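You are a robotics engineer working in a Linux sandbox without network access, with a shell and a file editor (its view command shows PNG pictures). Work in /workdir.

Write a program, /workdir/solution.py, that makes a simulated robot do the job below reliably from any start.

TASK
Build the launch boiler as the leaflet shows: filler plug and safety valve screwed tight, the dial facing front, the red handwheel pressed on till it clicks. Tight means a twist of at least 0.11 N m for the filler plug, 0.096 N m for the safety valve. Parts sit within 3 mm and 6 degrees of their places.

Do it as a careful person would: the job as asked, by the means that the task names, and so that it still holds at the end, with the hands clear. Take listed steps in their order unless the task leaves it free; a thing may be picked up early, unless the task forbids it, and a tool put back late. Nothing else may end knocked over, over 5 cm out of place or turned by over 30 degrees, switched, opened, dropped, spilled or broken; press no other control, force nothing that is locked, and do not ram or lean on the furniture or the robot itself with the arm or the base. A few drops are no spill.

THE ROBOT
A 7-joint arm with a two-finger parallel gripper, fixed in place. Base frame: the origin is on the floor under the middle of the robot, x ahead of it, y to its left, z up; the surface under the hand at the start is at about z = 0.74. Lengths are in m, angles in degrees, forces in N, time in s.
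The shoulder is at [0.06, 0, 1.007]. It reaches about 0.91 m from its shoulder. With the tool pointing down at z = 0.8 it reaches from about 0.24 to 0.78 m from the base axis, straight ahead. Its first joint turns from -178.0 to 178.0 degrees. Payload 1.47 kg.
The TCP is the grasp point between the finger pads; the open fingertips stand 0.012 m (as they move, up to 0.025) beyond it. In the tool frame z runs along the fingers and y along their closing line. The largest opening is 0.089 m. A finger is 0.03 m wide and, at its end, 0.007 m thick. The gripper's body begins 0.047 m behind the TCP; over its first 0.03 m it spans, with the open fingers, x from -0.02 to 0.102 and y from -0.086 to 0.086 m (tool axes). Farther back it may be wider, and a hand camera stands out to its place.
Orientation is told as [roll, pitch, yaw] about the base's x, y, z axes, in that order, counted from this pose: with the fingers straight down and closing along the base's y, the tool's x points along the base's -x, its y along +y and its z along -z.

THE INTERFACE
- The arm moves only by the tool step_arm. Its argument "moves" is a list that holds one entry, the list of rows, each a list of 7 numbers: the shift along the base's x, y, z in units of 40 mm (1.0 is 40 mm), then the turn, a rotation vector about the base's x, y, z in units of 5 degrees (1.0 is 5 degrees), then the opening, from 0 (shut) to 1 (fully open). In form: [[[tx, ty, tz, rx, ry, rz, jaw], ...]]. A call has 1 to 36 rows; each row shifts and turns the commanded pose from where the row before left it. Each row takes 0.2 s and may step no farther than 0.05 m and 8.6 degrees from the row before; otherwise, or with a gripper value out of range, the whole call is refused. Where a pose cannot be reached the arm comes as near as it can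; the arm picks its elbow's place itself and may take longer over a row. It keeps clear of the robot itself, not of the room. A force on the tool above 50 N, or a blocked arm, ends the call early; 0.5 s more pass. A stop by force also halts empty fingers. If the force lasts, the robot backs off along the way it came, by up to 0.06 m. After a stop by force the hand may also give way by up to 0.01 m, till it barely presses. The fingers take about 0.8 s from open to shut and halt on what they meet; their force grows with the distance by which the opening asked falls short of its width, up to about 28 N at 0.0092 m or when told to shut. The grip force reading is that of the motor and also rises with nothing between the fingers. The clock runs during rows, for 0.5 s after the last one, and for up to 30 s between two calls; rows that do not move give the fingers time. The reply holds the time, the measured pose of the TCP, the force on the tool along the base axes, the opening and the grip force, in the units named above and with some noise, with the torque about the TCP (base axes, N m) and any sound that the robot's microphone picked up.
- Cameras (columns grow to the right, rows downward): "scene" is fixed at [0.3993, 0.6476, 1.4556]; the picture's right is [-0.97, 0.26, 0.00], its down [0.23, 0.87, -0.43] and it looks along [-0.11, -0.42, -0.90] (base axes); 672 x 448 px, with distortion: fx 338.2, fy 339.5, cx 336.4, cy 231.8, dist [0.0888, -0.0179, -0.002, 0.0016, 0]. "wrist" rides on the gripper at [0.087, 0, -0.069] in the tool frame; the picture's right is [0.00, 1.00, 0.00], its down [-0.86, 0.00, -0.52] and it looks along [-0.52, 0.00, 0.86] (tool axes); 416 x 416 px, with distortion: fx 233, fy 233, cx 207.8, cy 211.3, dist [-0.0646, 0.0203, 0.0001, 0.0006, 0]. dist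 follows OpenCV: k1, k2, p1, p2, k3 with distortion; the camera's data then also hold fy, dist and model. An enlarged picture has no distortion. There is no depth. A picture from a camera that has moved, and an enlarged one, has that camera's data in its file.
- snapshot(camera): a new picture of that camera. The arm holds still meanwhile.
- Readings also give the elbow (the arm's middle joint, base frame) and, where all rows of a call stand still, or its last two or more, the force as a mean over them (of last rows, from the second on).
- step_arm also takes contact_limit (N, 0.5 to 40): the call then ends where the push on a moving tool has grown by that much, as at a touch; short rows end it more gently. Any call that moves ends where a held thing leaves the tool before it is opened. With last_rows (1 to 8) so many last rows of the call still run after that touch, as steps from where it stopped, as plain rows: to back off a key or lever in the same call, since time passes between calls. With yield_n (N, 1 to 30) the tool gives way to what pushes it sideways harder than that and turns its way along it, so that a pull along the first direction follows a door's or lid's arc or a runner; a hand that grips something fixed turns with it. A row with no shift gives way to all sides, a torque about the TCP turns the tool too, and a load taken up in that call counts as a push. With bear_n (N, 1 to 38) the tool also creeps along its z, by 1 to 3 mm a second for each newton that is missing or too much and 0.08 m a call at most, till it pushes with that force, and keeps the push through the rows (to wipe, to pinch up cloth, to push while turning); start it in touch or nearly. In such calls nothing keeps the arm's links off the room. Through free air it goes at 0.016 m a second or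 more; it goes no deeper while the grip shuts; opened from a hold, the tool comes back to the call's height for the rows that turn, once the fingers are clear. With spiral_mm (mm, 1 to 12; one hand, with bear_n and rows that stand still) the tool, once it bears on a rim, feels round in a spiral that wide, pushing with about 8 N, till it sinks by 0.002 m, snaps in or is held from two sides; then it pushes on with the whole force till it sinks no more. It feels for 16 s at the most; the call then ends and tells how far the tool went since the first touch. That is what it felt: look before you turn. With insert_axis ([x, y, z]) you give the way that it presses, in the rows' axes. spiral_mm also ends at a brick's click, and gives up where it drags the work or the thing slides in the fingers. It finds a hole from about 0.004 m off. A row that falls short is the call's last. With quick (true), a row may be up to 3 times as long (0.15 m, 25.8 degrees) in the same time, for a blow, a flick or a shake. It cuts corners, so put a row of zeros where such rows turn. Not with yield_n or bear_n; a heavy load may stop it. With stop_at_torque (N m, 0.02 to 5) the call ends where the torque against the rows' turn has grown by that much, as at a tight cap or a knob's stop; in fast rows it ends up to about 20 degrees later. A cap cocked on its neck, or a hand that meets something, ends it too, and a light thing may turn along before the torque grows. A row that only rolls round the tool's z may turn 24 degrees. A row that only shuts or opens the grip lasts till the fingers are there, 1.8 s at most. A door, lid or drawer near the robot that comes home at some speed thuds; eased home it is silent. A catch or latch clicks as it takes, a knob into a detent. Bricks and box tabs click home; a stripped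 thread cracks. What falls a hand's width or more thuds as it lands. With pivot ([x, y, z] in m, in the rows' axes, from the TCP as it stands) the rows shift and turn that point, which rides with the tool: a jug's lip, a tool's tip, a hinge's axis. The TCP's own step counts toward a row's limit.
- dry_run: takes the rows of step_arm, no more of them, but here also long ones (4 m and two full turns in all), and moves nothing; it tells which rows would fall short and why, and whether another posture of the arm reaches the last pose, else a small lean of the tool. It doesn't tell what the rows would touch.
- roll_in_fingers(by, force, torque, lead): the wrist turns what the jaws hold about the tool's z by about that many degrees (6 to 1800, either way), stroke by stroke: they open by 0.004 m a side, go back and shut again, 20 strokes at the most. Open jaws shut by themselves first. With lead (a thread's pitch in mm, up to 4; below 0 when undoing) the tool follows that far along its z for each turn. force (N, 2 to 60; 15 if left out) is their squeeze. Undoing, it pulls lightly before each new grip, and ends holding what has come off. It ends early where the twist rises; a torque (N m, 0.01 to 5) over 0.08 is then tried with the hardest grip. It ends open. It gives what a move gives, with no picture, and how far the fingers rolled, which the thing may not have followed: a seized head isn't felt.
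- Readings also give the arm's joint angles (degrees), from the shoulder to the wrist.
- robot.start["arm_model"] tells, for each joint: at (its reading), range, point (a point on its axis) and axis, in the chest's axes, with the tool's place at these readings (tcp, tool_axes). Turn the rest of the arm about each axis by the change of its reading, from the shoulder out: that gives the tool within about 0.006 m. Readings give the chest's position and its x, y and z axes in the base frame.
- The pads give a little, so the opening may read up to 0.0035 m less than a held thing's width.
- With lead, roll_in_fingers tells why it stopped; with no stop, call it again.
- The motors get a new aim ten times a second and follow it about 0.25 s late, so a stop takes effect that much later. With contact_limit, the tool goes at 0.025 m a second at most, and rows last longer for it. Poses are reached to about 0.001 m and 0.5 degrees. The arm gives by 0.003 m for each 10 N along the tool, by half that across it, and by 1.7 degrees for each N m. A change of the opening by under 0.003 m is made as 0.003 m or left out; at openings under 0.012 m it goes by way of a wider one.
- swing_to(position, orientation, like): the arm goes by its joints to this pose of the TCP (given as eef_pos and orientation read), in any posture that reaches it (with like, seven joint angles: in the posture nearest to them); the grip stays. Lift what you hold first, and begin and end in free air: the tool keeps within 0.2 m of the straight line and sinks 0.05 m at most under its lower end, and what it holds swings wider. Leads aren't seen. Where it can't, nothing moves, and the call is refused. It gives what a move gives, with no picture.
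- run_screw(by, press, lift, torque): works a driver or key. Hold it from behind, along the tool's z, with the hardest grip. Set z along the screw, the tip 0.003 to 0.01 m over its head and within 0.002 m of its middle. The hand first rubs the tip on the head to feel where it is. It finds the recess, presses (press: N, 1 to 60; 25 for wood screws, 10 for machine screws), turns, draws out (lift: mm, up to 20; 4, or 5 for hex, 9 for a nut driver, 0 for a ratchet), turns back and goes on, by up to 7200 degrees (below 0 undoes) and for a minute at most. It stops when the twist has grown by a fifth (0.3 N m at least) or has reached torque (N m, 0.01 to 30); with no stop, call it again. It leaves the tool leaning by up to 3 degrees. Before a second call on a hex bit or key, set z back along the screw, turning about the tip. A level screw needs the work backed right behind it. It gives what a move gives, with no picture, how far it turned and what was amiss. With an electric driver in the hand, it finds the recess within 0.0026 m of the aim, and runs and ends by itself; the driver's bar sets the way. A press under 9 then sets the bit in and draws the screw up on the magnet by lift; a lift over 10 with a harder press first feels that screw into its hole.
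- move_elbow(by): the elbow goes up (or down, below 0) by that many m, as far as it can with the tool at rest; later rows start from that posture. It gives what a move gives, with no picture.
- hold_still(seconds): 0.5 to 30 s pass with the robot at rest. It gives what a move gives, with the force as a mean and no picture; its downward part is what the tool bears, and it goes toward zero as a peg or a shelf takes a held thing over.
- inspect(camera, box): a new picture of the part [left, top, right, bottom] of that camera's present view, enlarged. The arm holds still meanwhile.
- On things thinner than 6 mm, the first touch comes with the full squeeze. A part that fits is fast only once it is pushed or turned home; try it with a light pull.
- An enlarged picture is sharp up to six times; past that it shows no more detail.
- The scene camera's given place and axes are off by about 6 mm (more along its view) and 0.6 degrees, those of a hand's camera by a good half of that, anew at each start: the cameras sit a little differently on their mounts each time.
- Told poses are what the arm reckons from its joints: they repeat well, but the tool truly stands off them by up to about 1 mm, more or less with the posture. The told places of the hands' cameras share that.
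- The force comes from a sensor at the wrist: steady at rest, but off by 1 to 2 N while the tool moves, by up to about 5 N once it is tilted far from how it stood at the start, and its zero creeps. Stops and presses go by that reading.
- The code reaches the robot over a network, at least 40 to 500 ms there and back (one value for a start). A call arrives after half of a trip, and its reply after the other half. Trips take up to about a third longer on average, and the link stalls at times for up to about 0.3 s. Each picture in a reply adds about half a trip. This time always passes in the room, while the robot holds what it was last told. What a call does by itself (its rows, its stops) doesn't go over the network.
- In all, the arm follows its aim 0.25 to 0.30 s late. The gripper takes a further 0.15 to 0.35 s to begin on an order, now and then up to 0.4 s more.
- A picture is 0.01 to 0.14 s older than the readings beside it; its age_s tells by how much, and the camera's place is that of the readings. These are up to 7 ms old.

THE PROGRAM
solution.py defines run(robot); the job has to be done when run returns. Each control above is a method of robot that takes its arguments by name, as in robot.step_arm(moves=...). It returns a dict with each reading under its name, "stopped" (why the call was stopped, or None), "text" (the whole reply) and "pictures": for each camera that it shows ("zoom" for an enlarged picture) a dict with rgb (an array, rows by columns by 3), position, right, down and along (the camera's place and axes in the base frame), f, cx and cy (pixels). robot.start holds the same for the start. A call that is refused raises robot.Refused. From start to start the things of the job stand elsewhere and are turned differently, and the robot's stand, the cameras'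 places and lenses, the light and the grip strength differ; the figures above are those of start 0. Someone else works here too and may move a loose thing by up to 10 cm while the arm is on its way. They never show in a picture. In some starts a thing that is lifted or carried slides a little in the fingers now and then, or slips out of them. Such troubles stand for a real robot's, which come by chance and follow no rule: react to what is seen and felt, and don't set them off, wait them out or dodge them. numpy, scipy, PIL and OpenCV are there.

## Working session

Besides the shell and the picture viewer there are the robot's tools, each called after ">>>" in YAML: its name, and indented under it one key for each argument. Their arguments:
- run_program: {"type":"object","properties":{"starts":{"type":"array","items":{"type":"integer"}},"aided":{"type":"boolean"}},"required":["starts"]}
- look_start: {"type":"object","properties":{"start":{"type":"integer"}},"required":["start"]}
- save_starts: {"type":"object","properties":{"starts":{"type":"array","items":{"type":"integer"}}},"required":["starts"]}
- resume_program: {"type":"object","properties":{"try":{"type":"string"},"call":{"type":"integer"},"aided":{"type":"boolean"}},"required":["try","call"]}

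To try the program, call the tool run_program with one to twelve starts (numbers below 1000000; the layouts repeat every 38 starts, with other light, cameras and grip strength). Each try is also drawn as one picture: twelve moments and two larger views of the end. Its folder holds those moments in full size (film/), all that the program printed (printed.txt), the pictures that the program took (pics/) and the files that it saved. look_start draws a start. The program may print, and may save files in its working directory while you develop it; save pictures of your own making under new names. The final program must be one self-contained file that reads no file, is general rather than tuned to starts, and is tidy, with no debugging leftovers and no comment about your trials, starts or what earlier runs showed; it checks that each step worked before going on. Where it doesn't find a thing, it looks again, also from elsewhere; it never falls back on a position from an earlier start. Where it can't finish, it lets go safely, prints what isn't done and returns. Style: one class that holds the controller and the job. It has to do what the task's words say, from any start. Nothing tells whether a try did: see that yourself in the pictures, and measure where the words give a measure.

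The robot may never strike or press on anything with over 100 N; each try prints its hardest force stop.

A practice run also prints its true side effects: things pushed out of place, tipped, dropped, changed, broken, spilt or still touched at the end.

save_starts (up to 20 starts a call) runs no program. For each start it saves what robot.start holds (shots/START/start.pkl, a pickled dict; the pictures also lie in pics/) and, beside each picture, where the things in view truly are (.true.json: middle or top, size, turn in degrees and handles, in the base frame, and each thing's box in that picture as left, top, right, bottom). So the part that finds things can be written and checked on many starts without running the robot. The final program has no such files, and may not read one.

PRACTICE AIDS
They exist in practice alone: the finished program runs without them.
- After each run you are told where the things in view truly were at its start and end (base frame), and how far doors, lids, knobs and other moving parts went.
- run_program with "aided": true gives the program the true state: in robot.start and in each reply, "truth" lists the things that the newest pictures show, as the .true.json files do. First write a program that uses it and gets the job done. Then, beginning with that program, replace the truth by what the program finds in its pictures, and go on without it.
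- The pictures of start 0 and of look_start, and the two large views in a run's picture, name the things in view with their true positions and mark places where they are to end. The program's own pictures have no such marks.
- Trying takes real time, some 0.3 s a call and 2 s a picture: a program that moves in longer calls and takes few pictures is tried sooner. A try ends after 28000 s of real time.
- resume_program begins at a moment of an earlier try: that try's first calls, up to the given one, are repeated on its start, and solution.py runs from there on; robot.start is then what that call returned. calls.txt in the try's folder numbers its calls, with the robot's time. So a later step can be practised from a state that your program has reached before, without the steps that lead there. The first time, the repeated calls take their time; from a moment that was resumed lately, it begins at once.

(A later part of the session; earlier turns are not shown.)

View /workdir/v/a.png

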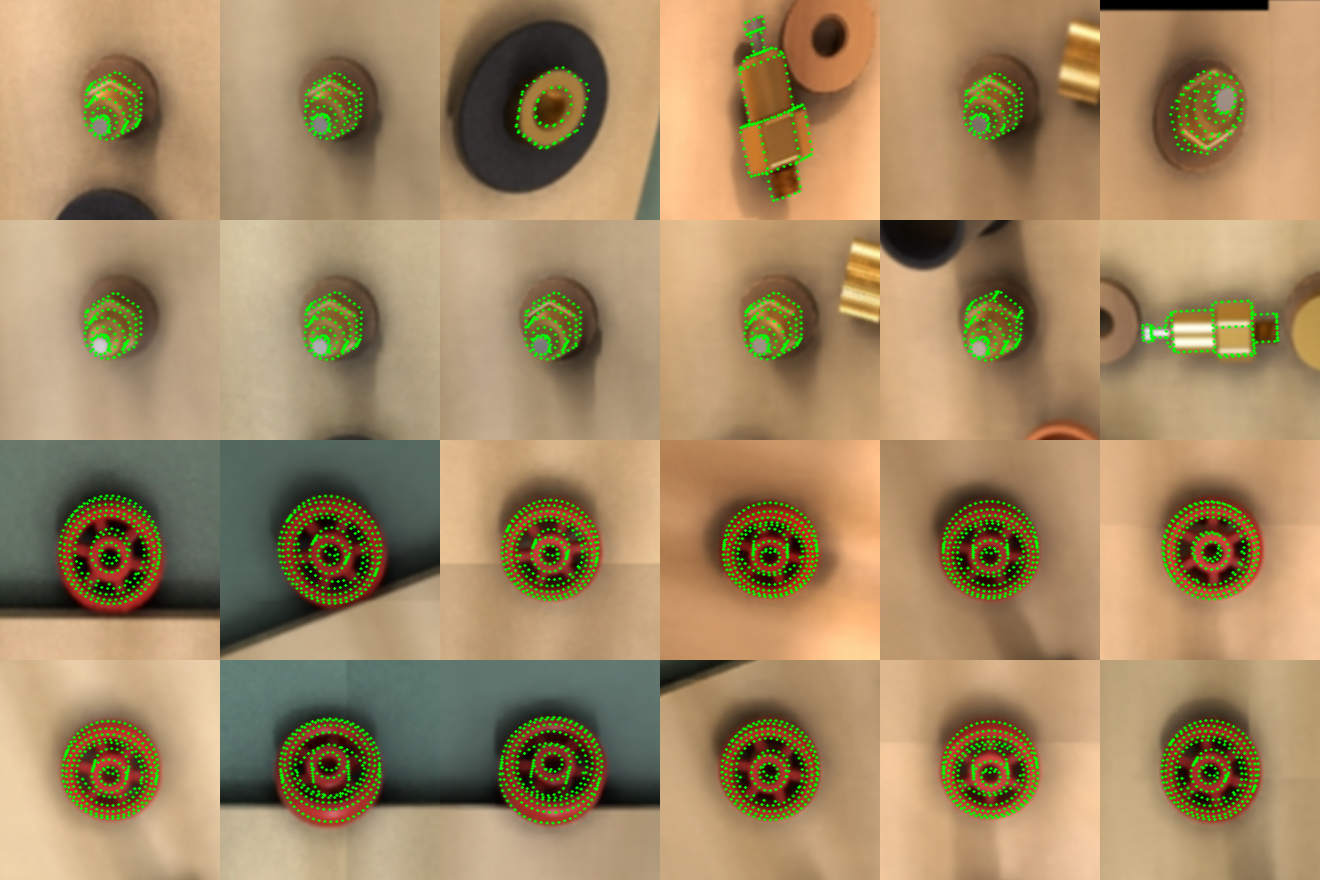

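```bash
cd /workdir; ls; wc -l src/*.py dev/*.py; cat src/10_geometry.py src/20_kit.py
```

```text
col.pkl
det_0.pkl
det_10.pkl
det_17.pkl
det_2.pkl
det_20.pkl
det_27.pkl
det_3.pkl
det_32.pkl
det_35.pkl
det_4.pkl
det_5.pkl
det_7.pkl
dev
dv.py
lab.pkl
lens007.pkl
lens009.pkl
m1.py
m10.py
m11.py
m2.py
m3.py
m4.py
m5.py
m6.py
m7.py
m8.py
m9.py
mont.py
obs.pkl
pics
runs
shots
solution.py
src
start0
t1.py
t2.py
t3.py
t4.py
t5.py
t6.py
t7.py
tab.py
tab2.py
v
  192 src/10_geometry.py
  121 src/20_kit.py
  111 src/25_robot.py
  176 src/30_vision.py
   67 src/35_finding.py
  155 src/37_search.py
  287 src/50_control.py
   93 dev/base.py
   21 dev/e1.py
   41 dev/e2.py
   29 dev/e3.py
   26 dev/e4.py
    8 dev/keep.py
    9 dev/run_survey.py
 1336 total
"""Builds the launch boiler of the leaflet.

Every part has a small solid model. Poses are found by fitting the models' edges to pictures
of the hand camera, grips are chosen by testing the hand against the models, and each part is
looked at before it is taken, while it is held and after it is set in.
Lengths are in mm and angles in degrees; poses are 4 x 4 matrices.
"""
from functools import lru_cache
from types import SimpleNamespace

import cv2
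import numpy as np
from scipy.spatial import cKDTree
from scipy.spatial.transform import Rotation
from scipy.special import expit

X, Y, Z = np.eye(3)


# ------------------------------------------------------------------ poses

def unit(v):
    v = np.asarray(v, float)
    return v / np.maximum(np.linalg.norm(v, axis=-1, keepdims=True), 1e-12)


def pose(position=(0, 0, 0), rotation=None):
    T = np.eye(4)
    T[:3, 3] = position
    if rotation is not None:
        T[:3, :3] = rotation
    return T


def shift(x=0.0, y=0.0, z=0.0):
    return pose((x, y, z))


def turn(axis, degrees):
    return pose(rotation=cv2.Rodrigues(unit(axis) * np.radians(degrees))[0])


def inverse(T):
    return pose(-T[:3, :3].T @ T[:3, 3], T[:3, :3].T)


def moved(T, points):
    return np.asarray(points) @ T[:3, :3].T + T[:3, 3]


def rotation_vector(R):
    return Rotation.from_matrix(R[:3, :3]).as_rotvec(degrees=True)


def angle_between(a, b):
    return float(np.degrees(np.arccos(np.clip(unit(a) @ unit(b), -1, 1))))


def heading(v):
    return float(np.degrees(np.arctan2(v[1], v[0])))


def swing(a, b):
    """The shortest turn that takes direction a to direction b."""
    axis = np.cross(a, b)
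    if np.linalg.norm(axis) < 1e-9:
        axis = np.cross(a, X if abs(unit(a)[0]) < 0.9 else Y)
    return turn(axis, angle_between(a, b))


def nudged(T, step):
    """T after a small shift (mm) and turn (radians) along its own axes."""
    return T @ pose(step[:3], cv2.Rodrigues(np.array(step[3:6], float))[0])


# ------------------------------------------------------------------ solids

def lathe(profile, paint, frame=np.eye(4), smooth=()):
    """A solid of revolution; the profile's (radius, height) points run from the bottom outward and up."""
    profile = np.array(profile, float)
    around = np.linspace(0, 2 * np.pi, 17)
    rings = np.stack([np.outer(profile[:, 0], np.cos(around)), np.outer(profile[:, 0], np.sin(around)),
                      np.outer(profile[:, 1], np.ones(17))], -1)
    faces = np.stack([rings[:-1, :-1], rings[:-1, 1:], rings[1:, 1:], rings[1:, :-1]], 2).reshape(-1, 4, 3)
    points, tangents = [np.zeros((0, 3))], [np.zeros((0, 3))]
    for index, (radius, height) in enumerate(profile):
        if radius > 0 and index not in smooth:
            a = np.linspace(0, 2 * np.pi, max(12, int(radius * 3.5)), endpoint=False)
            points.append(np.c_[radius * np.cos(a), radius * np.sin(a), 0 * a + height])
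            tangents.append(np.c_[-np.sin(a), np.cos(a), 0 * a])
    flanks = [np.zeros((0, 4))]
    for a, b in zip(profile[:-1], profile[1:]):
        if b[1] > a[1]:
            count = max(1, round(np.linalg.norm(b - a) / 1.8))
            share = (np.arange(count)[:, None] + 0.5) / count
            flanks.append(np.c_[a + share * (b - a), np.tile(unit(b - a), (count, 1))])
    return SimpleNamespace(faces=moved(frame, faces), points=moved(frame, np.vstack(points)), paint=paint,
                           tangents=np.vstack(tangents) @ frame[:3, :3].T, flanks=np.vstack(flanks), frame=frame)


def prism(outline, low, high, paint, frame=np.eye(4), smooth=(), fan=None, spacing=1.8):
    """An anticlockwise outline drawn out along z; all of the outline is in sight of the point `fan`."""
    outline = np.array(outline, float)
    fan = outline.mean(0) if fan is None else fan
    faces, lines = [], []
    for index, (a, b) in enumerate(zip(outline, np.roll(outline, -1, 0))):
        a0, b0, a1, b1 = [*a, low], [*b, low], [*a, high], [*b, high]
        faces.append([a0, b0, b1, a1])
        lines += [(a0, b0), (a1, b1)] + ([] if index in smooth else [(a0, a1)])
        if len(outline) > 4:
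            faces += [[a1, b1, [*fan, high], [*fan, high]], [b0, a0, [*fan, low], [*fan, low]]]
    if len(outline) == 4:
        faces += [[[*p, high] for p in outline], [[*p, low] for p in outline[::-1]]]
    points, tangents = [], []
    for a, b in np.array(lines, float):
        count = max(1, round(np.linalg.norm(b - a) / spacing))
        points.append(a + (np.arange(count)[:, None] + 0.5) / count * (b - a))
        tangents.append(np.tile(unit(b - a), (count, 1)))
    return SimpleNamespace(faces=moved(frame, np.array(faces, float)), points=moved(frame, np.vstack(points)),
                           tangents=np.vstack(tangents) @ frame[:3, :3].T, flanks=(), paint=paint)


def block(xs, ys, zs, paint, spacing=1.8):
    (x0, x1), (y0, y1), (z0, z1) = sorted(xs), sorted(ys), sorted(zs)
    return prism([(x0, y0), (x1, y0), (x1, y1), (x0, y1)], z0, z1, paint, spacing=spacing)


def rod(a, b, radius, paint):
    a, b = np.array(a, float), np.array(b, float)
    length = np.linalg.norm(b - a)
    return lathe([(radius, 0), (radius, length)], paint, pose(a) @ swing(Z, b - a), smooth=(0, 1))


def hexagon(flats, low, high, paint, frame=np.eye(4)):
    a = np.radians(np.arange(0, 360, 60))
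    return prism(np.c_[np.cos(a), np.sin(a)] * flats / 3 ** 0.5, low, high, paint, frame)


def model(*solids, grain=2.5):
    """Solids joined to a thing: faces, sharp edges, round flanks and points spread over its skin."""
    faces = np.vstack([s.faces for s in solids])
    normals = unit(np.cross(faces[:, 2] - faces[:, 0], faces[:, 3] - faces[:, 1]))
    paints = np.concatenate([[s.paint] * len(s.faces) for s in solids])
    skin, owner = [], []
    for index, (a, b, c, d) in enumerate(faces):
        spans = np.linalg.norm([b - a + c - d, d - a + c - b], axis=1) / 2
        u, v = (((np.arange(n) + 0.5) / n) for n in np.maximum(1, np.round(spans / grain)).astype(int))
        u, v = u[:, None, None], v[None, :, None]
        skin.append(((a + u * (b - a)) * (1 - v) + (d + u * (c - d)) * v).reshape(-1, 3))
        owner += [index] * len(skin[-1])
    skin, points = np.vstack(skin), np.vstack([s.points for s in solids])
    low, high = faces.reshape(-1, 3).min(0), faces.reshape(-1, 3).max(0)
    return SimpleNamespace(faces=faces, normals=normals, paints=paints, points=points, rounds=[s for s in solids if len(s.flanks)],
                           tangents=np.vstack([s.tangents for s in solids]), skin=skin, skin_normals=normals[owner],
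                           skin_paints=paints[owner], cloud=np.vstack([skin, points]), low=low, high=high,
                           middle=(low + high) / 2, reach=float(np.linalg.norm(faces - (low + high) / 2, axis=2).max()))


def hidden(shape, eye, points, slack=0.8):
    """Which of the points the shape hides from the eye; both are in the shape's frame."""
    depth = np.einsum('ij,ij->i', shape.normals, shape.faces[:, 0] - eye)
    front = depth < 0
    corners = shape.faces[front] - eye
    walls = np.cross(np.roll(corners, -1, 1), corners).astype(np.float32)
    length = np.linalg.norm(points - eye, axis=1)
    rays = ((points - eye) / length[:, None]).astype(np.float32).T
    hit = (shape.normals[front] / depth[front, None]).astype(np.float32) @ rays > 1 / (length - slack).astype(np.float32)
    for k in range(4):
        hit &= walls[:, k] @ rays >= 0
    return hit.any(0)


def visible_edges(shape, eye, most=600):
    """Points and tangents of the shape's edges and outlines that are in sight of the eye."""
    points, tangents = [shape.points], [shape.tangents]
    for solid in shape.rounds:
        e = moved(inverse(solid.frame), eye)
        r, z, dr, dz = solid.flanks.T
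        cosine = (r - dr / dz * (z - e[2])) / max(np.hypot(e[0], e[1]), 1e-6)
        seen = abs(cosine) < 1
        for side in (1, -1):
            a = np.arctan2(e[1], e[0]) + side * np.arccos(cosine[seen])
            points.append(moved(solid.frame, np.c_[r[seen] * np.cos(a), r[seen] * np.sin(a), z[seen]]))
            tangents.append(np.c_[dr[seen] * np.cos(a), dr[seen] * np.sin(a), dz[seen]] @ solid.frame[:3, :3].T)
    points, tangents = np.vstack(points), np.vstack(tangents)
    if len(points) > 2 * most:
        some = np.linspace(0, len(points) - 1, 2 * most).astype(int)
        points, tangents = points[some], tangents[some]
    seen = ~hidden(shape, eye, points)
    return points[seen], tangents[seen]


# ------------------------------------------------------------------ the kit

def wall(a, b, side, height):
    """A socket's wall from a to b, 3 mm thick to the given side, with a lead-in on its inner face."""
    a, b = (np.array([*p, 0.0]) for p in ((a, b) if side > 0 else (b, a)))
    along = unit(b - a)
    return prism([(0, 0), (3, 0), (3, height), (1.3, height), (0, height - 1.8)], 0, np.linalg.norm(b - a), 'brass',
                 pose(a, np.c_[np.cross(Z, along), Z, along]), spacing=2.5)


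def bedplate_model():
    solids = [SLAB, lathe([(21.9, 0), (21.9, 6.6), (19.7, 6.6), (18.4, 4.6), (18.4, 0)], 'brass', shift(156.6))]
    for s in (1, -1):
        solids.append(wall((s * 42.6, -18.5), (s * 42.6, 18.5), -s, 6))
        for u in (1, -1):
            solids += [wall((s * 62.3 + u * 6.4, -39.5), (s * 62.3 + u * 6.4, 39.5), -u, 10),
                       wall((s * 62.3 - 6.4, u * 36.5), (s * 62.3 + 6.4, u * 36.5), u, 10),
                       wall((s * 32.5, u * 15.5), (s * 42.6, u * 15.5), u * s, 6)]
            solids += [wall((s * 34.6, u * 31.2 + w * 2.3), (s * 50.7, u * 31.2 + w * 2.3), w * s, 8.8) for w in (1, -1)]
    return model(*solids, grain=4)


def barrel_model():
    lengthwise = turn(Y, 90)
    solids = [lathe([(0, -96), (23, -95), (27, -92), (27, 73)], 'copper', lengthwise, smooth=(1, 3)),
              lathe([(27, 73), (27, 106), (22.5, 109.4), (0, 109.4)], 'black', lengthwise, smooth=(0,)),
              block((-90.4, -75.8), (-7.3, 7.3), (22, 36.1), 'brass'),
              lathe([(10, 24), (10, 36), (6, 36), (6, 27)], 'brass', shift(-43.2), smooth=(0,)),
              lathe([(8.4, 24), (8.4, 36), (4.4, 36), (4.4, 27)], 'brass', shift(3.1), smooth=(0,)),
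              lathe([(16, 20), (16, 30), (9, 30), (9, 40.6), (7.5, 42.3), (0, 42.3)], 'brass', shift(46.3), smooth=(0,)),
              lathe([(15, 20), (15, 30), (0, 30)], 'black', shift(89.6), smooth=(0,)),
              lathe([(9, 30), (9, 42.7), (7.5, 44.4), (0, 44.4)], 'steel', shift(89.6)),
              lathe([(0, 0.3), (6.8, 0.3), (6.8, 17.3), (4.7, 17.3), (3.5, 15.8), (3.5, 9)], 'brass', shift(116.7))]
    for s in (1, -1):
        solids.append(lathe([(27, -2.5), (29.5, -1.4), (29.5, 1.4), (27, 2.5)], 'brass', shift(s * 72.5) @ lengthwise))
        solids += [block((s * 56, s * 68), (u * 25, u * 35), (-5.2, -0.2), 'brass') for u in (1, -1)]
    return model(*solids, grain=4)


def burner_model():
    collars = [lathe([(8, 16.5), (8, 24), (7.3, 24), (6.3, 23), (6.3, 17.5), (0, 17.5)], 'brass', shift(x)) for x in (-24, 24)]
    return model(block((-42, 42), (-15, 15), (0, 16.5), 'brass'), *collars, lathe([(4.7, 16.5), (4.7, 20.5), (0, 20.5)], 'brass'))


def saddle_model():
    hollow = [(27 * np.sin(a), 63.2 - 27 * np.cos(a)) for a in np.linspace(1, -1, 9) * np.arccos(5.2 / 27)]
    return model(prism([(-36, 0), (36, 0), (36, 58), *hollow, (-36, 58)], -6, 6, 'black', turn(Z, 90) @ turn(X, 90),
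                       smooth=range(4, 11), fan=(0, 2)))


def dial_model():
    case = shift(z=37) @ turn(X, 90)
    return model(lathe([(0, -6.1), (14.1, -6.1), (15, -5.2), (15, 5.2), (14.1, 6.1), (13.1, 6.1)], 'brass', case),
                 lathe([(13.1, 6.1), (0, 6.1)], 'white', case, smooth=(0,)),
                 lathe([(3, 13.5), (3, 23)], 'brass', smooth=(1,)), hexagon(11.6, 9.6, 13.5, 'brass'),
                 block((-4, 4), (-4, 4), (0, 9.6), 'brass'))


def bend_model():
    solids = []
    for s in (1, -1):
        corner = [(s * (10 + 10 * np.cos(a)), 0, 37 + 10 * np.sin(a)) for a in np.radians([0, 30, 60, 90])]
        path = [(s * 20, 0, 18), *corner, (0, 0, 47)]
        solids += [rod(a, b, 3, 'copper') for a, b in zip(path, path[1:])]
        solids += [hexagon(10, 9, 18, 'brass', shift(s * 20)), lathe([(0, 0), (3, 0), (3, 9)], 'copper', shift(s * 20))]
    return model(*solids)


def rack_model():
    """The holders on the board, in the board's frame: on its top, under the middle of the bedplate's sockets."""
    solids = [lathe([(outer, 0), (outer, 9), (inner, 9), (inner, 2), (0, 2)], 'brown', shift(x, y))
              for x, y, outer, inner in ((236.9, -23.2, 12, 6), (236.9, -91.3, 11, 4.5),
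                                         (277.3, -167, 10, 3.5), (317.3, -167, 10, 3.5))]
    for s in (1, -1):
        solids += [block((300.2 + s * 4.3, 300.2 + s * 12.3), (-35.6, -11), (0, 9), 'brown'),
                   block((296, 304.4), (-23.3 + s * 4.3, -23.3 + s * 12.3), (0, 9), 'brown')]
        solids += [block((x + s * 6.4, x + s * 11), (20, 60), (0, 8), 'brown') for x in (-158, -216.5)]
        for u in (1, -1):
            solids += [block((-243.2 + s * 35, -243.2 + s * 55), (y + u * 2.3, y + u * 6.5), (0, 9), 'brown') for y in (-51.5, -103)]
            solids += [block((31 + s * 56, 31 + s * 68), (-146 + u * 28, -146 + u * 36), (0, 28), 'brown'),
                       block((31 + s * 28, 31 + s * 44), (-146 + u * 27.5, -146 + u * 38), (0, 20), 'brown')]
    return model(*solids)


BOARD_THICKNESS = 12
SLAB = block((-102.3, 186.6), (-55, 55), (-12, 0), 'grey', spacing=4)
# Until the table has been looked over, the arm stays clear of this cover over the parts and the leaflet.
UNSEEN = np.array([(x, y, max(95, 1.75 * (y - 110))) for x in range(-420, 480, 15) for y in range(-250, 270, 8)], float)
SHAPES = {
    'board': model(block((-328.2, 412.5), (-202.8, 107.4), (-BOARD_THICKNESS, 0), 'wood', spacing=4), grain=1000),
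    'leaflet': model(block((-210, 210), (0, 2), (0, 297), 'white', spacing=6), grain=8),
    'racks': rack_model(),
    'bare bedplate': model(SLAB, grain=20),
    'bedplate': bedplate_model(),
    'barrel': barrel_model(),
    'burner': burner_model(),
    'saddle': saddle_model(),
    'dial': dial_model(),
    'bend': bend_model(),
    'shield': model(block((-50, 50), (-2, 2), (0, 50), 'steel')),
    'wick': model(lathe([(0, 0), (6, 0), (6, 15), (5, 16), (0, 16)], 'white'), grain=2),
    'plug': model(lathe([(0, 0), (5.5, 0), (5.5, 7), (9, 7), (9, 10), (11, 10), (11, 22), (0, 22)], 'brass')),
    'valve': model(lathe([(0, 0), (4, 0), (4, 7.4)], 'brass'), hexagon(15.2, 7.4, 19.1, 'brass'),
                   lathe([(5.9, 19.1), (5.9, 31.7), (3.7, 33.7), (1.4, 33.7)], 'brass'),
                   lathe([(1.4, 33.7), (1.4, 38.5), (2.5, 38.5), (2.5, 41), (0, 41)], 'steel'), grain=2),
    'dome': model(lathe([(0, 14), (9.3, 14), (9.3, 1.4), (10.5, 0), (15, 0), (15, 19), (14.1, 24), (12.1, 27.8),
                         (9.3, 30.3), (6, 31.5), (6, 33), (3, 33)], 'brass', smooth=(5, 6, 7, 8)),
                  lathe([(3, 33), (3, 41.1), (2.2, 42), (0, 42)], 'steel')),
    'wheel': model(lathe([(10.5, 1.4), (12, 0), (13.6, 0), (15, 1.4), (15, 8.6), (13.6, 10), (12, 10), (10.5, 8.6),
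                          (10.5, 1.4)], 'red', smooth=(8,)),
                   lathe([(3, 0), (5.5, 0), (5.5, 10), (3, 10), (3, 0)], 'red', smooth=(4,))),
    'separator': model(lathe([(0, 0), (16.9, 0), (18, 1.1), (18, 62), (17, 62), (16, 60.9), (16, 3), (0, 3)], 'brass')),
    'separator top': model(lathe([(0, 0), (14.4, 0), (15.6, 1.2), (15.6, 7), (19, 7), (19, 11.9), (18, 13), (8, 13)], 'black'),
                           lathe([(8, 13), (8, 25.3), (7.4, 26), (4.8, 26), (3.5, 24.5), (3.5, 17), (0, 17)], 'brass', smooth=(0,))),
    'funnel': model(lathe([(9.2, 1.3), (10.5, 0), (14.8, 0), (14.8, 3.3), (11.2, 3.3), (11.2, 80), (10.4, 80), (9.2, 78.7),
                           (9.2, 1.3)], 'black', smooth=(8,))),
    'funnel top': model(lathe([(7.2, 0), (8.2, 0), (8.9, 0.7), (8.9, 7.3), (11.6, 7.3), (11.6, 9.6), (15, 13), (15, 21),
                               (12.9, 21), (7.2, 12), (7.2, 0)], 'copper', smooth=(10,))),
}
```

```bash
cd /workdir; cat src/25_robot.py src/30_vision.py
```

```text
# ------------------------------------------------------------------ hand and arm

OPEN = 88.9
TOOL_DOWN = pose(rotation=np.diag([-1.0, 1.0, -1.0]))


def tip_reach(width):
    """How far the fingertips stand beyond the TCP; they swing on links."""
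    return np.sqrt(55 ** 2 - (width / 2 - 9) ** 2) - 29.8


def finger_boxes(width):
    """One finger's pad, plate and rib, as (x, y, z) ranges in the tool's frame."""
    y, z = width / 2, tip_reach(width)
    return [((-14.5, 14.5), (y, y + 2), (z - 39.2, z - 2.1)), ((-15.7, 15.7), (y + 2, y + 6.9), (z - 41, z)),
            ((-7.7, 7.7), (y + 6.9, y + 13.8), (z - 38, z - 11))]


def hand_boxes(width):
    """The half of the hand that lies at positive y, from the finger to the wrist."""
    y, z = width / 2, tip_reach(width)
    return np.array(finger_boxes(width) + [
        ((-16, 16), (y + 1, y + 19), (z - 56, z - 36)), ((-16, 16), (min(y, 12), y + 19), (-60, z - 50)),
        ((-16, 16), (0, y + 42), (-100, z - 54)), ((-24, 24), (0, 55), (-77, -47)), ((-39, 39), (0, 60), (-150, -77)),
        ((-52, 52), (0, 66), (-290, -150)), ((66, 118), (0, 19), (-112, -57)), ((30, 80), (0, 9), (-135, -75))])


@lru_cache(64)
def hand_model(width, boxes=8):
    return model(*[block(x, np.multiply(y, s), z, 'black', spacing=1.8 if boxes <= 3 else 30)
                   for x, y, z in hand_boxes(width)[:boxes] for s in (1, -1)], grain=1000)


def hand_gap(tool, width, cloud, boxes=slice(None)):
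    """The least distance between the hand and the points; below zero where they are inside it."""
    p = (cloud - tool[:3, 3]) @ tool[:3, :3]
    p[:, 1] = abs(p[:, 1])
    p = p[(p[:, 2] < 45) & (p[:, 1] < 105) & (p[:, 0] > -70) & (p[:, 0] < 135)]
    gap = 15.0
    for low, high in hand_boxes(width)[boxes].transpose(0, 2, 1):
        near = p[(p[:, 2] > low[2] - gap) & (p[:, 2] < high[2] + gap)]
        if len(near):
            gap = min(gap, np.maximum(low - near, near - high).max(1).min())
    return gap


def hand_corners(width):
    corners = np.array([np.meshgrid(*box) for box in hand_boxes(width)]).reshape(-1, 3, 8).transpose(0, 2, 1).reshape(-1, 3)
    return np.vstack([corners, corners * (1, -1, 1)])


def arm_model(start):
    told = start['arm_model']
    chest = pose(np.array(start['chest position']) * 1000, np.array(start['chest axes']).T)
    limits = np.array(told['range'], float) + (4, -4)
    limits[3, 0] = 26
    tool = pose(np.array(told['tcp']) * 1000, Rotation.from_matrix(np.array(told['tool_axes']).T).as_matrix())
    return SimpleNamespace(at=np.array(told['at']), limits=limits, points=moved(chest, np.array(told['point']) * 1000),
                           axes=unit(np.array(told['axis']) @ chest[:3, :3].T), tool=chest @ tool)


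def forward(arm, joints):
    """The tool's pose, and a point and the axis of each joint."""
    R, t = np.eye(3), np.zeros(3)
    points, axes = np.empty((7, 3)), np.empty((7, 3))
    for k, vector in enumerate(arm.axes * np.radians(joints - arm.at)[:, None]):
        points[k], axes[k] = R @ arm.points[k] + t, R @ arm.axes[k]
        R = R @ cv2.Rodrigues(vector)[0]
        t = points[k] - R @ arm.points[k]
    return pose(t, R) @ arm.tool, points, axes


def joints_for(arm, tool, seed=None):
    """Joint angles that reach the pose with the elbow up, or None."""
    if seed is None:
        wrist = tool[:3, 3] - 250 * tool[:3, 2] - arm.points[0]
        joints = np.array([heading(wrist), 10, 0, 110, 0, 60, 0.0])
        rest = forward(arm, joints)[0][:3, :3].T @ tool[:3, :3]
        joints[6] = heading((rest[0, 0] + rest[1, 1], rest[1, 0] - rest[0, 1]))
    else:
        joints = np.array(seed, float)
    ease = np.array([1, 1, 0.4, 1, 1, 1, 1])
    for _ in range(30):
        now, points, axes = forward(arm, joints)
        error = np.r_[tool[:3, 3] - now[:3, 3], 300 * cv2.Rodrigues(tool[:3, :3] @ now[:3, :3].T)[0].ravel()]
        if np.linalg.norm(error) < 0.3:
            if seed is None:
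                joints[6] = (joints[6] + 180) % 360 - 180
            return joints if arm.limits[6, 0] < joints[6] < arm.limits[6, 1] else None
        J = np.vstack([np.cross(axes, now[:3, 3] - points).T, 300 * axes.T]) * ease
        step = ease * (J.T @ np.linalg.solve(J @ J.T + 30 * np.eye(6), error))
        joints += np.degrees(step) * min(1, 0.5 / abs(step).max())
        joints[:6] = np.clip(joints[:6], *arm.limits[:6].T)
    return None


def awkwardness(joints):
    """How near a posture comes to the limits of the wrist and elbow, and to the wrist's dead point."""
    if joints is None:
        return np.inf
    return (max(0, abs(joints[6]) - 130) / 20 + max(0, 45 - joints[3]) / 20 + max(0, joints[3] - 160) / 10
            + max(0, 25 - joints[5]) / 12 + max(0, abs(joints[4]) - 60) / 30)


def between(a, b, step=12.0, step_degrees=4.0):
    """Poses on the straight way from a to b, with b but without a."""
    way, vector = b[:3, 3] - a[:3, 3], cv2.Rodrigues(b[:3, :3] @ a[:3, :3].T)[0].ravel()
    count = max(1, int(np.ceil(max(np.linalg.norm(way) / step, np.degrees(np.linalg.norm(vector)) / step_degrees))))
    return [pose(a[:3, 3] + way * s, cv2.Rodrigues(vector * s)[0] @ a[:3, :3]) for s in np.arange(1, count + 1) / count]


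# ------------------------------------------------------------------ pictures

def stitched(tiles):
    """Enlarged pictures from one place, evened out in brightness and joined into one."""
    f = tiles[0]['f']
    spans = [((np.array([(0, 0), t['rgb'].shape[1::-1]]) - (t['cx'], t['cy'])) * f / t['f']) for t in tiles]
    low, high = np.min(spans, axis=(0, 1)), np.max(spans, axis=(0, 1))
    rgb = np.zeros((*np.round(high - low).astype(int)[::-1], 3), np.float32)
    for tile, span in zip(tiles, spans):
        part = cv2.warpAffine(tile['rgb'].astype(np.float32), np.c_[np.eye(2) * f / tile['f'], span[0] - low],
                              rgb.shape[1::-1], borderValue=(np.nan,) * 3)
        both = (rgb[..., 1] > 0) & (part[..., 1] > 20) & (part[..., 1] < 230)
        if both.sum() > 200:
            part *= np.median(rgb[both, 1] / part[both, 1])
        rgb = np.where(np.isnan(part), rgb, part)
    return {**tiles[0], 'rgb': rgb, 'cx': -low[0], 'cy': -low[1]}


def make_view(picture, lens):
    """An undistorted picture with its camera; `lens` is the correction to the camera's told pose."""
    told = pose(np.array(picture['position']) * 1000,
                Rotation.from_matrix(np.array([picture[k] for k in ('right', 'down', 'along')]).T).as_matrix())
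    rgb = cv2.GaussianBlur(picture['rgb'].astype(np.float32), (0, 0), 0.7)
    red, green, blue = np.log(rgb + 25).transpose(2, 0, 1)
    tones = np.dstack([(red + green + blue) / 3, 1.5 * (red - green), 1.2 * (green - blue)])
    return SimpleNamespace(rgb=rgb, tones=tones, told=told, T=told @ lens, f=picture['f'],
                           centre=np.array([picture['cx'], picture['cy']]), size=np.array(rgb.shape[1::-1]),
                           blockers=[], open=None, paints=None)


def project(view, points):
    p = (np.asarray(points) - view.T[:3, 3]) @ view.T[:3, :3]
    return p[..., :2] / np.maximum(p[..., 2:], 1.0) * view.f + view.centre


def onto_level(view, pixels, height):
    """Where the rays through the pixels meet a level plane."""
    pixels = np.asarray(pixels, float)
    rays = np.concatenate([(pixels - view.centre) / view.f, np.ones_like(pixels[..., :1])], -1) @ view.T[:3, :3].T
    return view.T[:3, 3] + rays * (height - view.T[2, 3]) / np.minimum(rays[..., 2:], -1e-3)


def in_sight(view, points, margin=3):
    pixels = project(view, points)
    seen = ((pixels > margin) & (pixels < view.size - 1 - margin)).all(1)
    for shape, T in view.blockers:
        back = inverse(T)
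        eye, p = moved(back, view.T[:3, 3]), moved(back, points)
        near = seen & (np.linalg.norm(np.cross(unit(p - eye), shape.middle - eye), axis=1) < shape.reach)
        if near.any():
            seen[near] = ~hidden(shape, eye, p[near])
    return seen


def sample(image, pixels):
    pixels = pixels.astype(np.float32)
    return cv2.remap(image, pixels[..., 0], pixels[..., 1], cv2.INTER_LINEAR, borderMode=cv2.BORDER_REPLICATE)


def edges_in_view(shape, T, view):
    points, tangents = visible_edges(shape, moved(inverse(T), view.T[:3, 3]))
    world = moved(T, points)
    slant = np.linalg.norm(np.cross(tangents @ T[:3, :3].T, unit(world - view.T[:3, 3])), axis=1)
    seen = in_sight(view, world) & (slant > 0.25)
    return points[seen], tangents[seen]


def common_shift(merit, across):
    """The one shift in the picture, in steps of the search lines, that brings most of the model onto edges."""
    half = merit.shape[1] // 2
    shifts = np.mgrid[-half:half + 1, -half:half + 1].reshape(2, -1).T
    shifts = shifts[np.linalg.norm(shifts, axis=1) <= half]
    some = slice(None, None, 1 + len(merit) // 250)
    wide = cv2.GaussianBlur(cv2.dilate(merit[some].astype(np.float32) ** 2, np.ones((1, 3))), (5, 1), 0)
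    total = np.take_along_axis(wide, np.rint(across[some] @ shifts.T).astype(int) + half, 1).mean(0)
    return shifts[(total * (1 - 0.1 * (shifts ** 2).sum(1) / half ** 2)).argmax()]


def match_edges(view, T, points, tangents, reach):
    """Looks across each model edge, up to `reach` mm, for the picture's edge.

    Gives the gaps in mm, their weights, and how the gaps change with the thing's and the camera's pose."""
    C = inverse(view.T) @ T
    p, t = moved(C, points), tangents @ C[:3, :3].T
    pixels = p[:, :2] / p[:, 2:] * view.f + view.centre
    along = unit(t[:, :2] * p[:, 2:] - p[:, :2] * t[:, 2:])
    across = np.c_[-along[:, 1], along[:, 0]]
    pixel_size = p[:, 2] / view.f
    spread = max(reach / np.median(pixel_size), 1.5)
    stride = max(1.0, spread / 16)
    steps = np.arange(-np.ceil(spread / stride) - 2, np.ceil(spread / stride) + 3) * stride
    line = pixels[:, None] + steps[None, :, None] * across[:, None]
    side = max(1.5, min(4.0, 0.5 / np.median(pixel_size))) * along[:, None]
    strips = [sample(view.tones, line + k * side) for k in (-1, 0, 1)]
    strip = sum(strips) / 3
    strength = np.linalg.norm(strip[:, 2:] - strip[:, :-2], axis=2)
    slant = np.linalg.norm(strips[2] - strips[0], axis=2)[:, 1:-1] / np.linalg.norm(side[0])
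    left, here, right = strength[:, :-2], strength[:, 1:-1], strength[:, 2:]
    merit = here / (here + 0.1) * (here >= left) * (here > right) * (slant[:, 1:-1] < 0.6 * here + 0.01)
    off = steps[2:-2] if reach < 2.5 else 2.5 * (steps[2:-2] - (across @ common_shift(merit, across) * stride)[:, None])
    best = (merit * np.exp(-(off / (0.7 * spread)) ** 2)).argmax(1)
    pick = np.arange(len(best)), best
    fine = 0.5 * (right[pick] - left[pick]) / np.maximum(2 * here[pick] - left[pick] - right[pick], 1e-6)
    gaps = (steps[2:-2][best] + np.clip(fine, -0.5, 0.5) * stride) * pixel_size
    push = np.c_[across, -(across * p[:, :2]).sum(1) / p[:, 2]]
    own = push @ C[:3, :3]
    return SimpleNamespace(gaps=gaps, weights=merit[pick], pixel_size=pixel_size,
                           by_thing=np.c_[own, np.cross(points, own)], by_camera=-np.c_[push, np.cross(p, push)])


def robust(match, reach):
    scale = np.maximum(0.35 * reach, 0.6 * match.pixel_size)
    return match.weights / (1 + (match.gaps / scale) ** 2) ** 2


def fit(shape, T, views, reaches=(3, 2, 1.2, 0.7, 0.5), give=(5, 5, 5, 10, 10, 10)):
    """Moves the model onto its edges in the views; `give` is its freedom (mm, degrees) along its own axes."""
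    stiffness = np.diag(1 / np.r_[give[:3], np.radians(give[3:])] ** 2)
    start = T
    for reach in reaches:
        seen = [(view, *edges_in_view(shape, T, view)) for view in views]
        for _ in range(3):
            away = inverse(start) @ T
            H, g = stiffness.copy(), -stiffness @ np.r_[away[:3, 3], np.radians(rotation_vector(away))]
            for view, points, tangents in seen:
                if len(points) > 5:
                    m = match_edges(view, T, points, tangents, reach)
                    w = robust(m, reach) / (0.4 + m.pixel_size) ** 2
                    H += (m.by_thing.T * w) @ m.by_thing
                    g += (m.by_thing.T * w) @ m.gaps
            T = nudged(T, np.linalg.solve(H, g))
    return T


def edge_support(shape, T, views):
    """The share of the model's edges in sight that lie on an edge of the pictures, and their number."""
    found = count = 0
    for view in views:
        points, tangents = edges_in_view(shape, T, view)
        if len(points) > 5:
            m = match_edges(view, T, points, tangents, 0.7)
            found += (np.minimum(m.weights / 0.4, 1) * (abs(m.gaps) < 0.35 + 0.5 * m.pixel_size)).sum()
            count += len(points)
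    return found / max(count, 1), count


def fit_lens(things, views, lens, reaches, play=(4.0, 0.5)):
    """Fits the camera's seat on the hand together with the things, each a [shape, pose, views, give] list."""
    size = 6 + 6 * len(things)
    for view in views:
        view.T = view.told @ lens
    seat, start = np.diag(1 / np.repeat((play[0], np.radians(play[1])), 3) ** 2), lens
    for reach in reaches:
        seen = [[(view, *edges_in_view(shape, T, view)) for view in own] for shape, T, own, _ in things]
        for _ in range(3):
            H, g = np.zeros((size, size)), np.zeros(size)
            away = inverse(start) @ lens
            H[:6, :6], g[:6] = seat, -seat @ np.r_[away[:3, 3], np.radians(rotation_vector(away))]
            for k, (_, T, _, give) in enumerate(things):
                columns = np.r_[0:6, 6 + 6 * k:12 + 6 * k]
                H[columns[6:], columns[6:]] += 1 / np.r_[give[:3], np.radians(give[3:])] ** 2
                for view, points, tangents in seen[k]:
                    if len(points) > 5:
                        m = match_edges(view, T, points, tangents, reach)
                        J, w = np.c_[m.by_camera, m.by_thing], robust(m, reach) / (0.2 + m.pixel_size) ** 2
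                        H[np.ix_(columns, columns)] += (J.T * w) @ J
                        g[columns] += (J.T * w) @ m.gaps
            step = np.linalg.solve(H, g)
            lens = nudged(lens, step[:6])
            for view in views:
                view.T = view.told @ lens
            for k, thing in enumerate(things):
                thing[1] = nudged(thing[1], step[6 + 6 * k:12 + 6 * k])
    return lens
```

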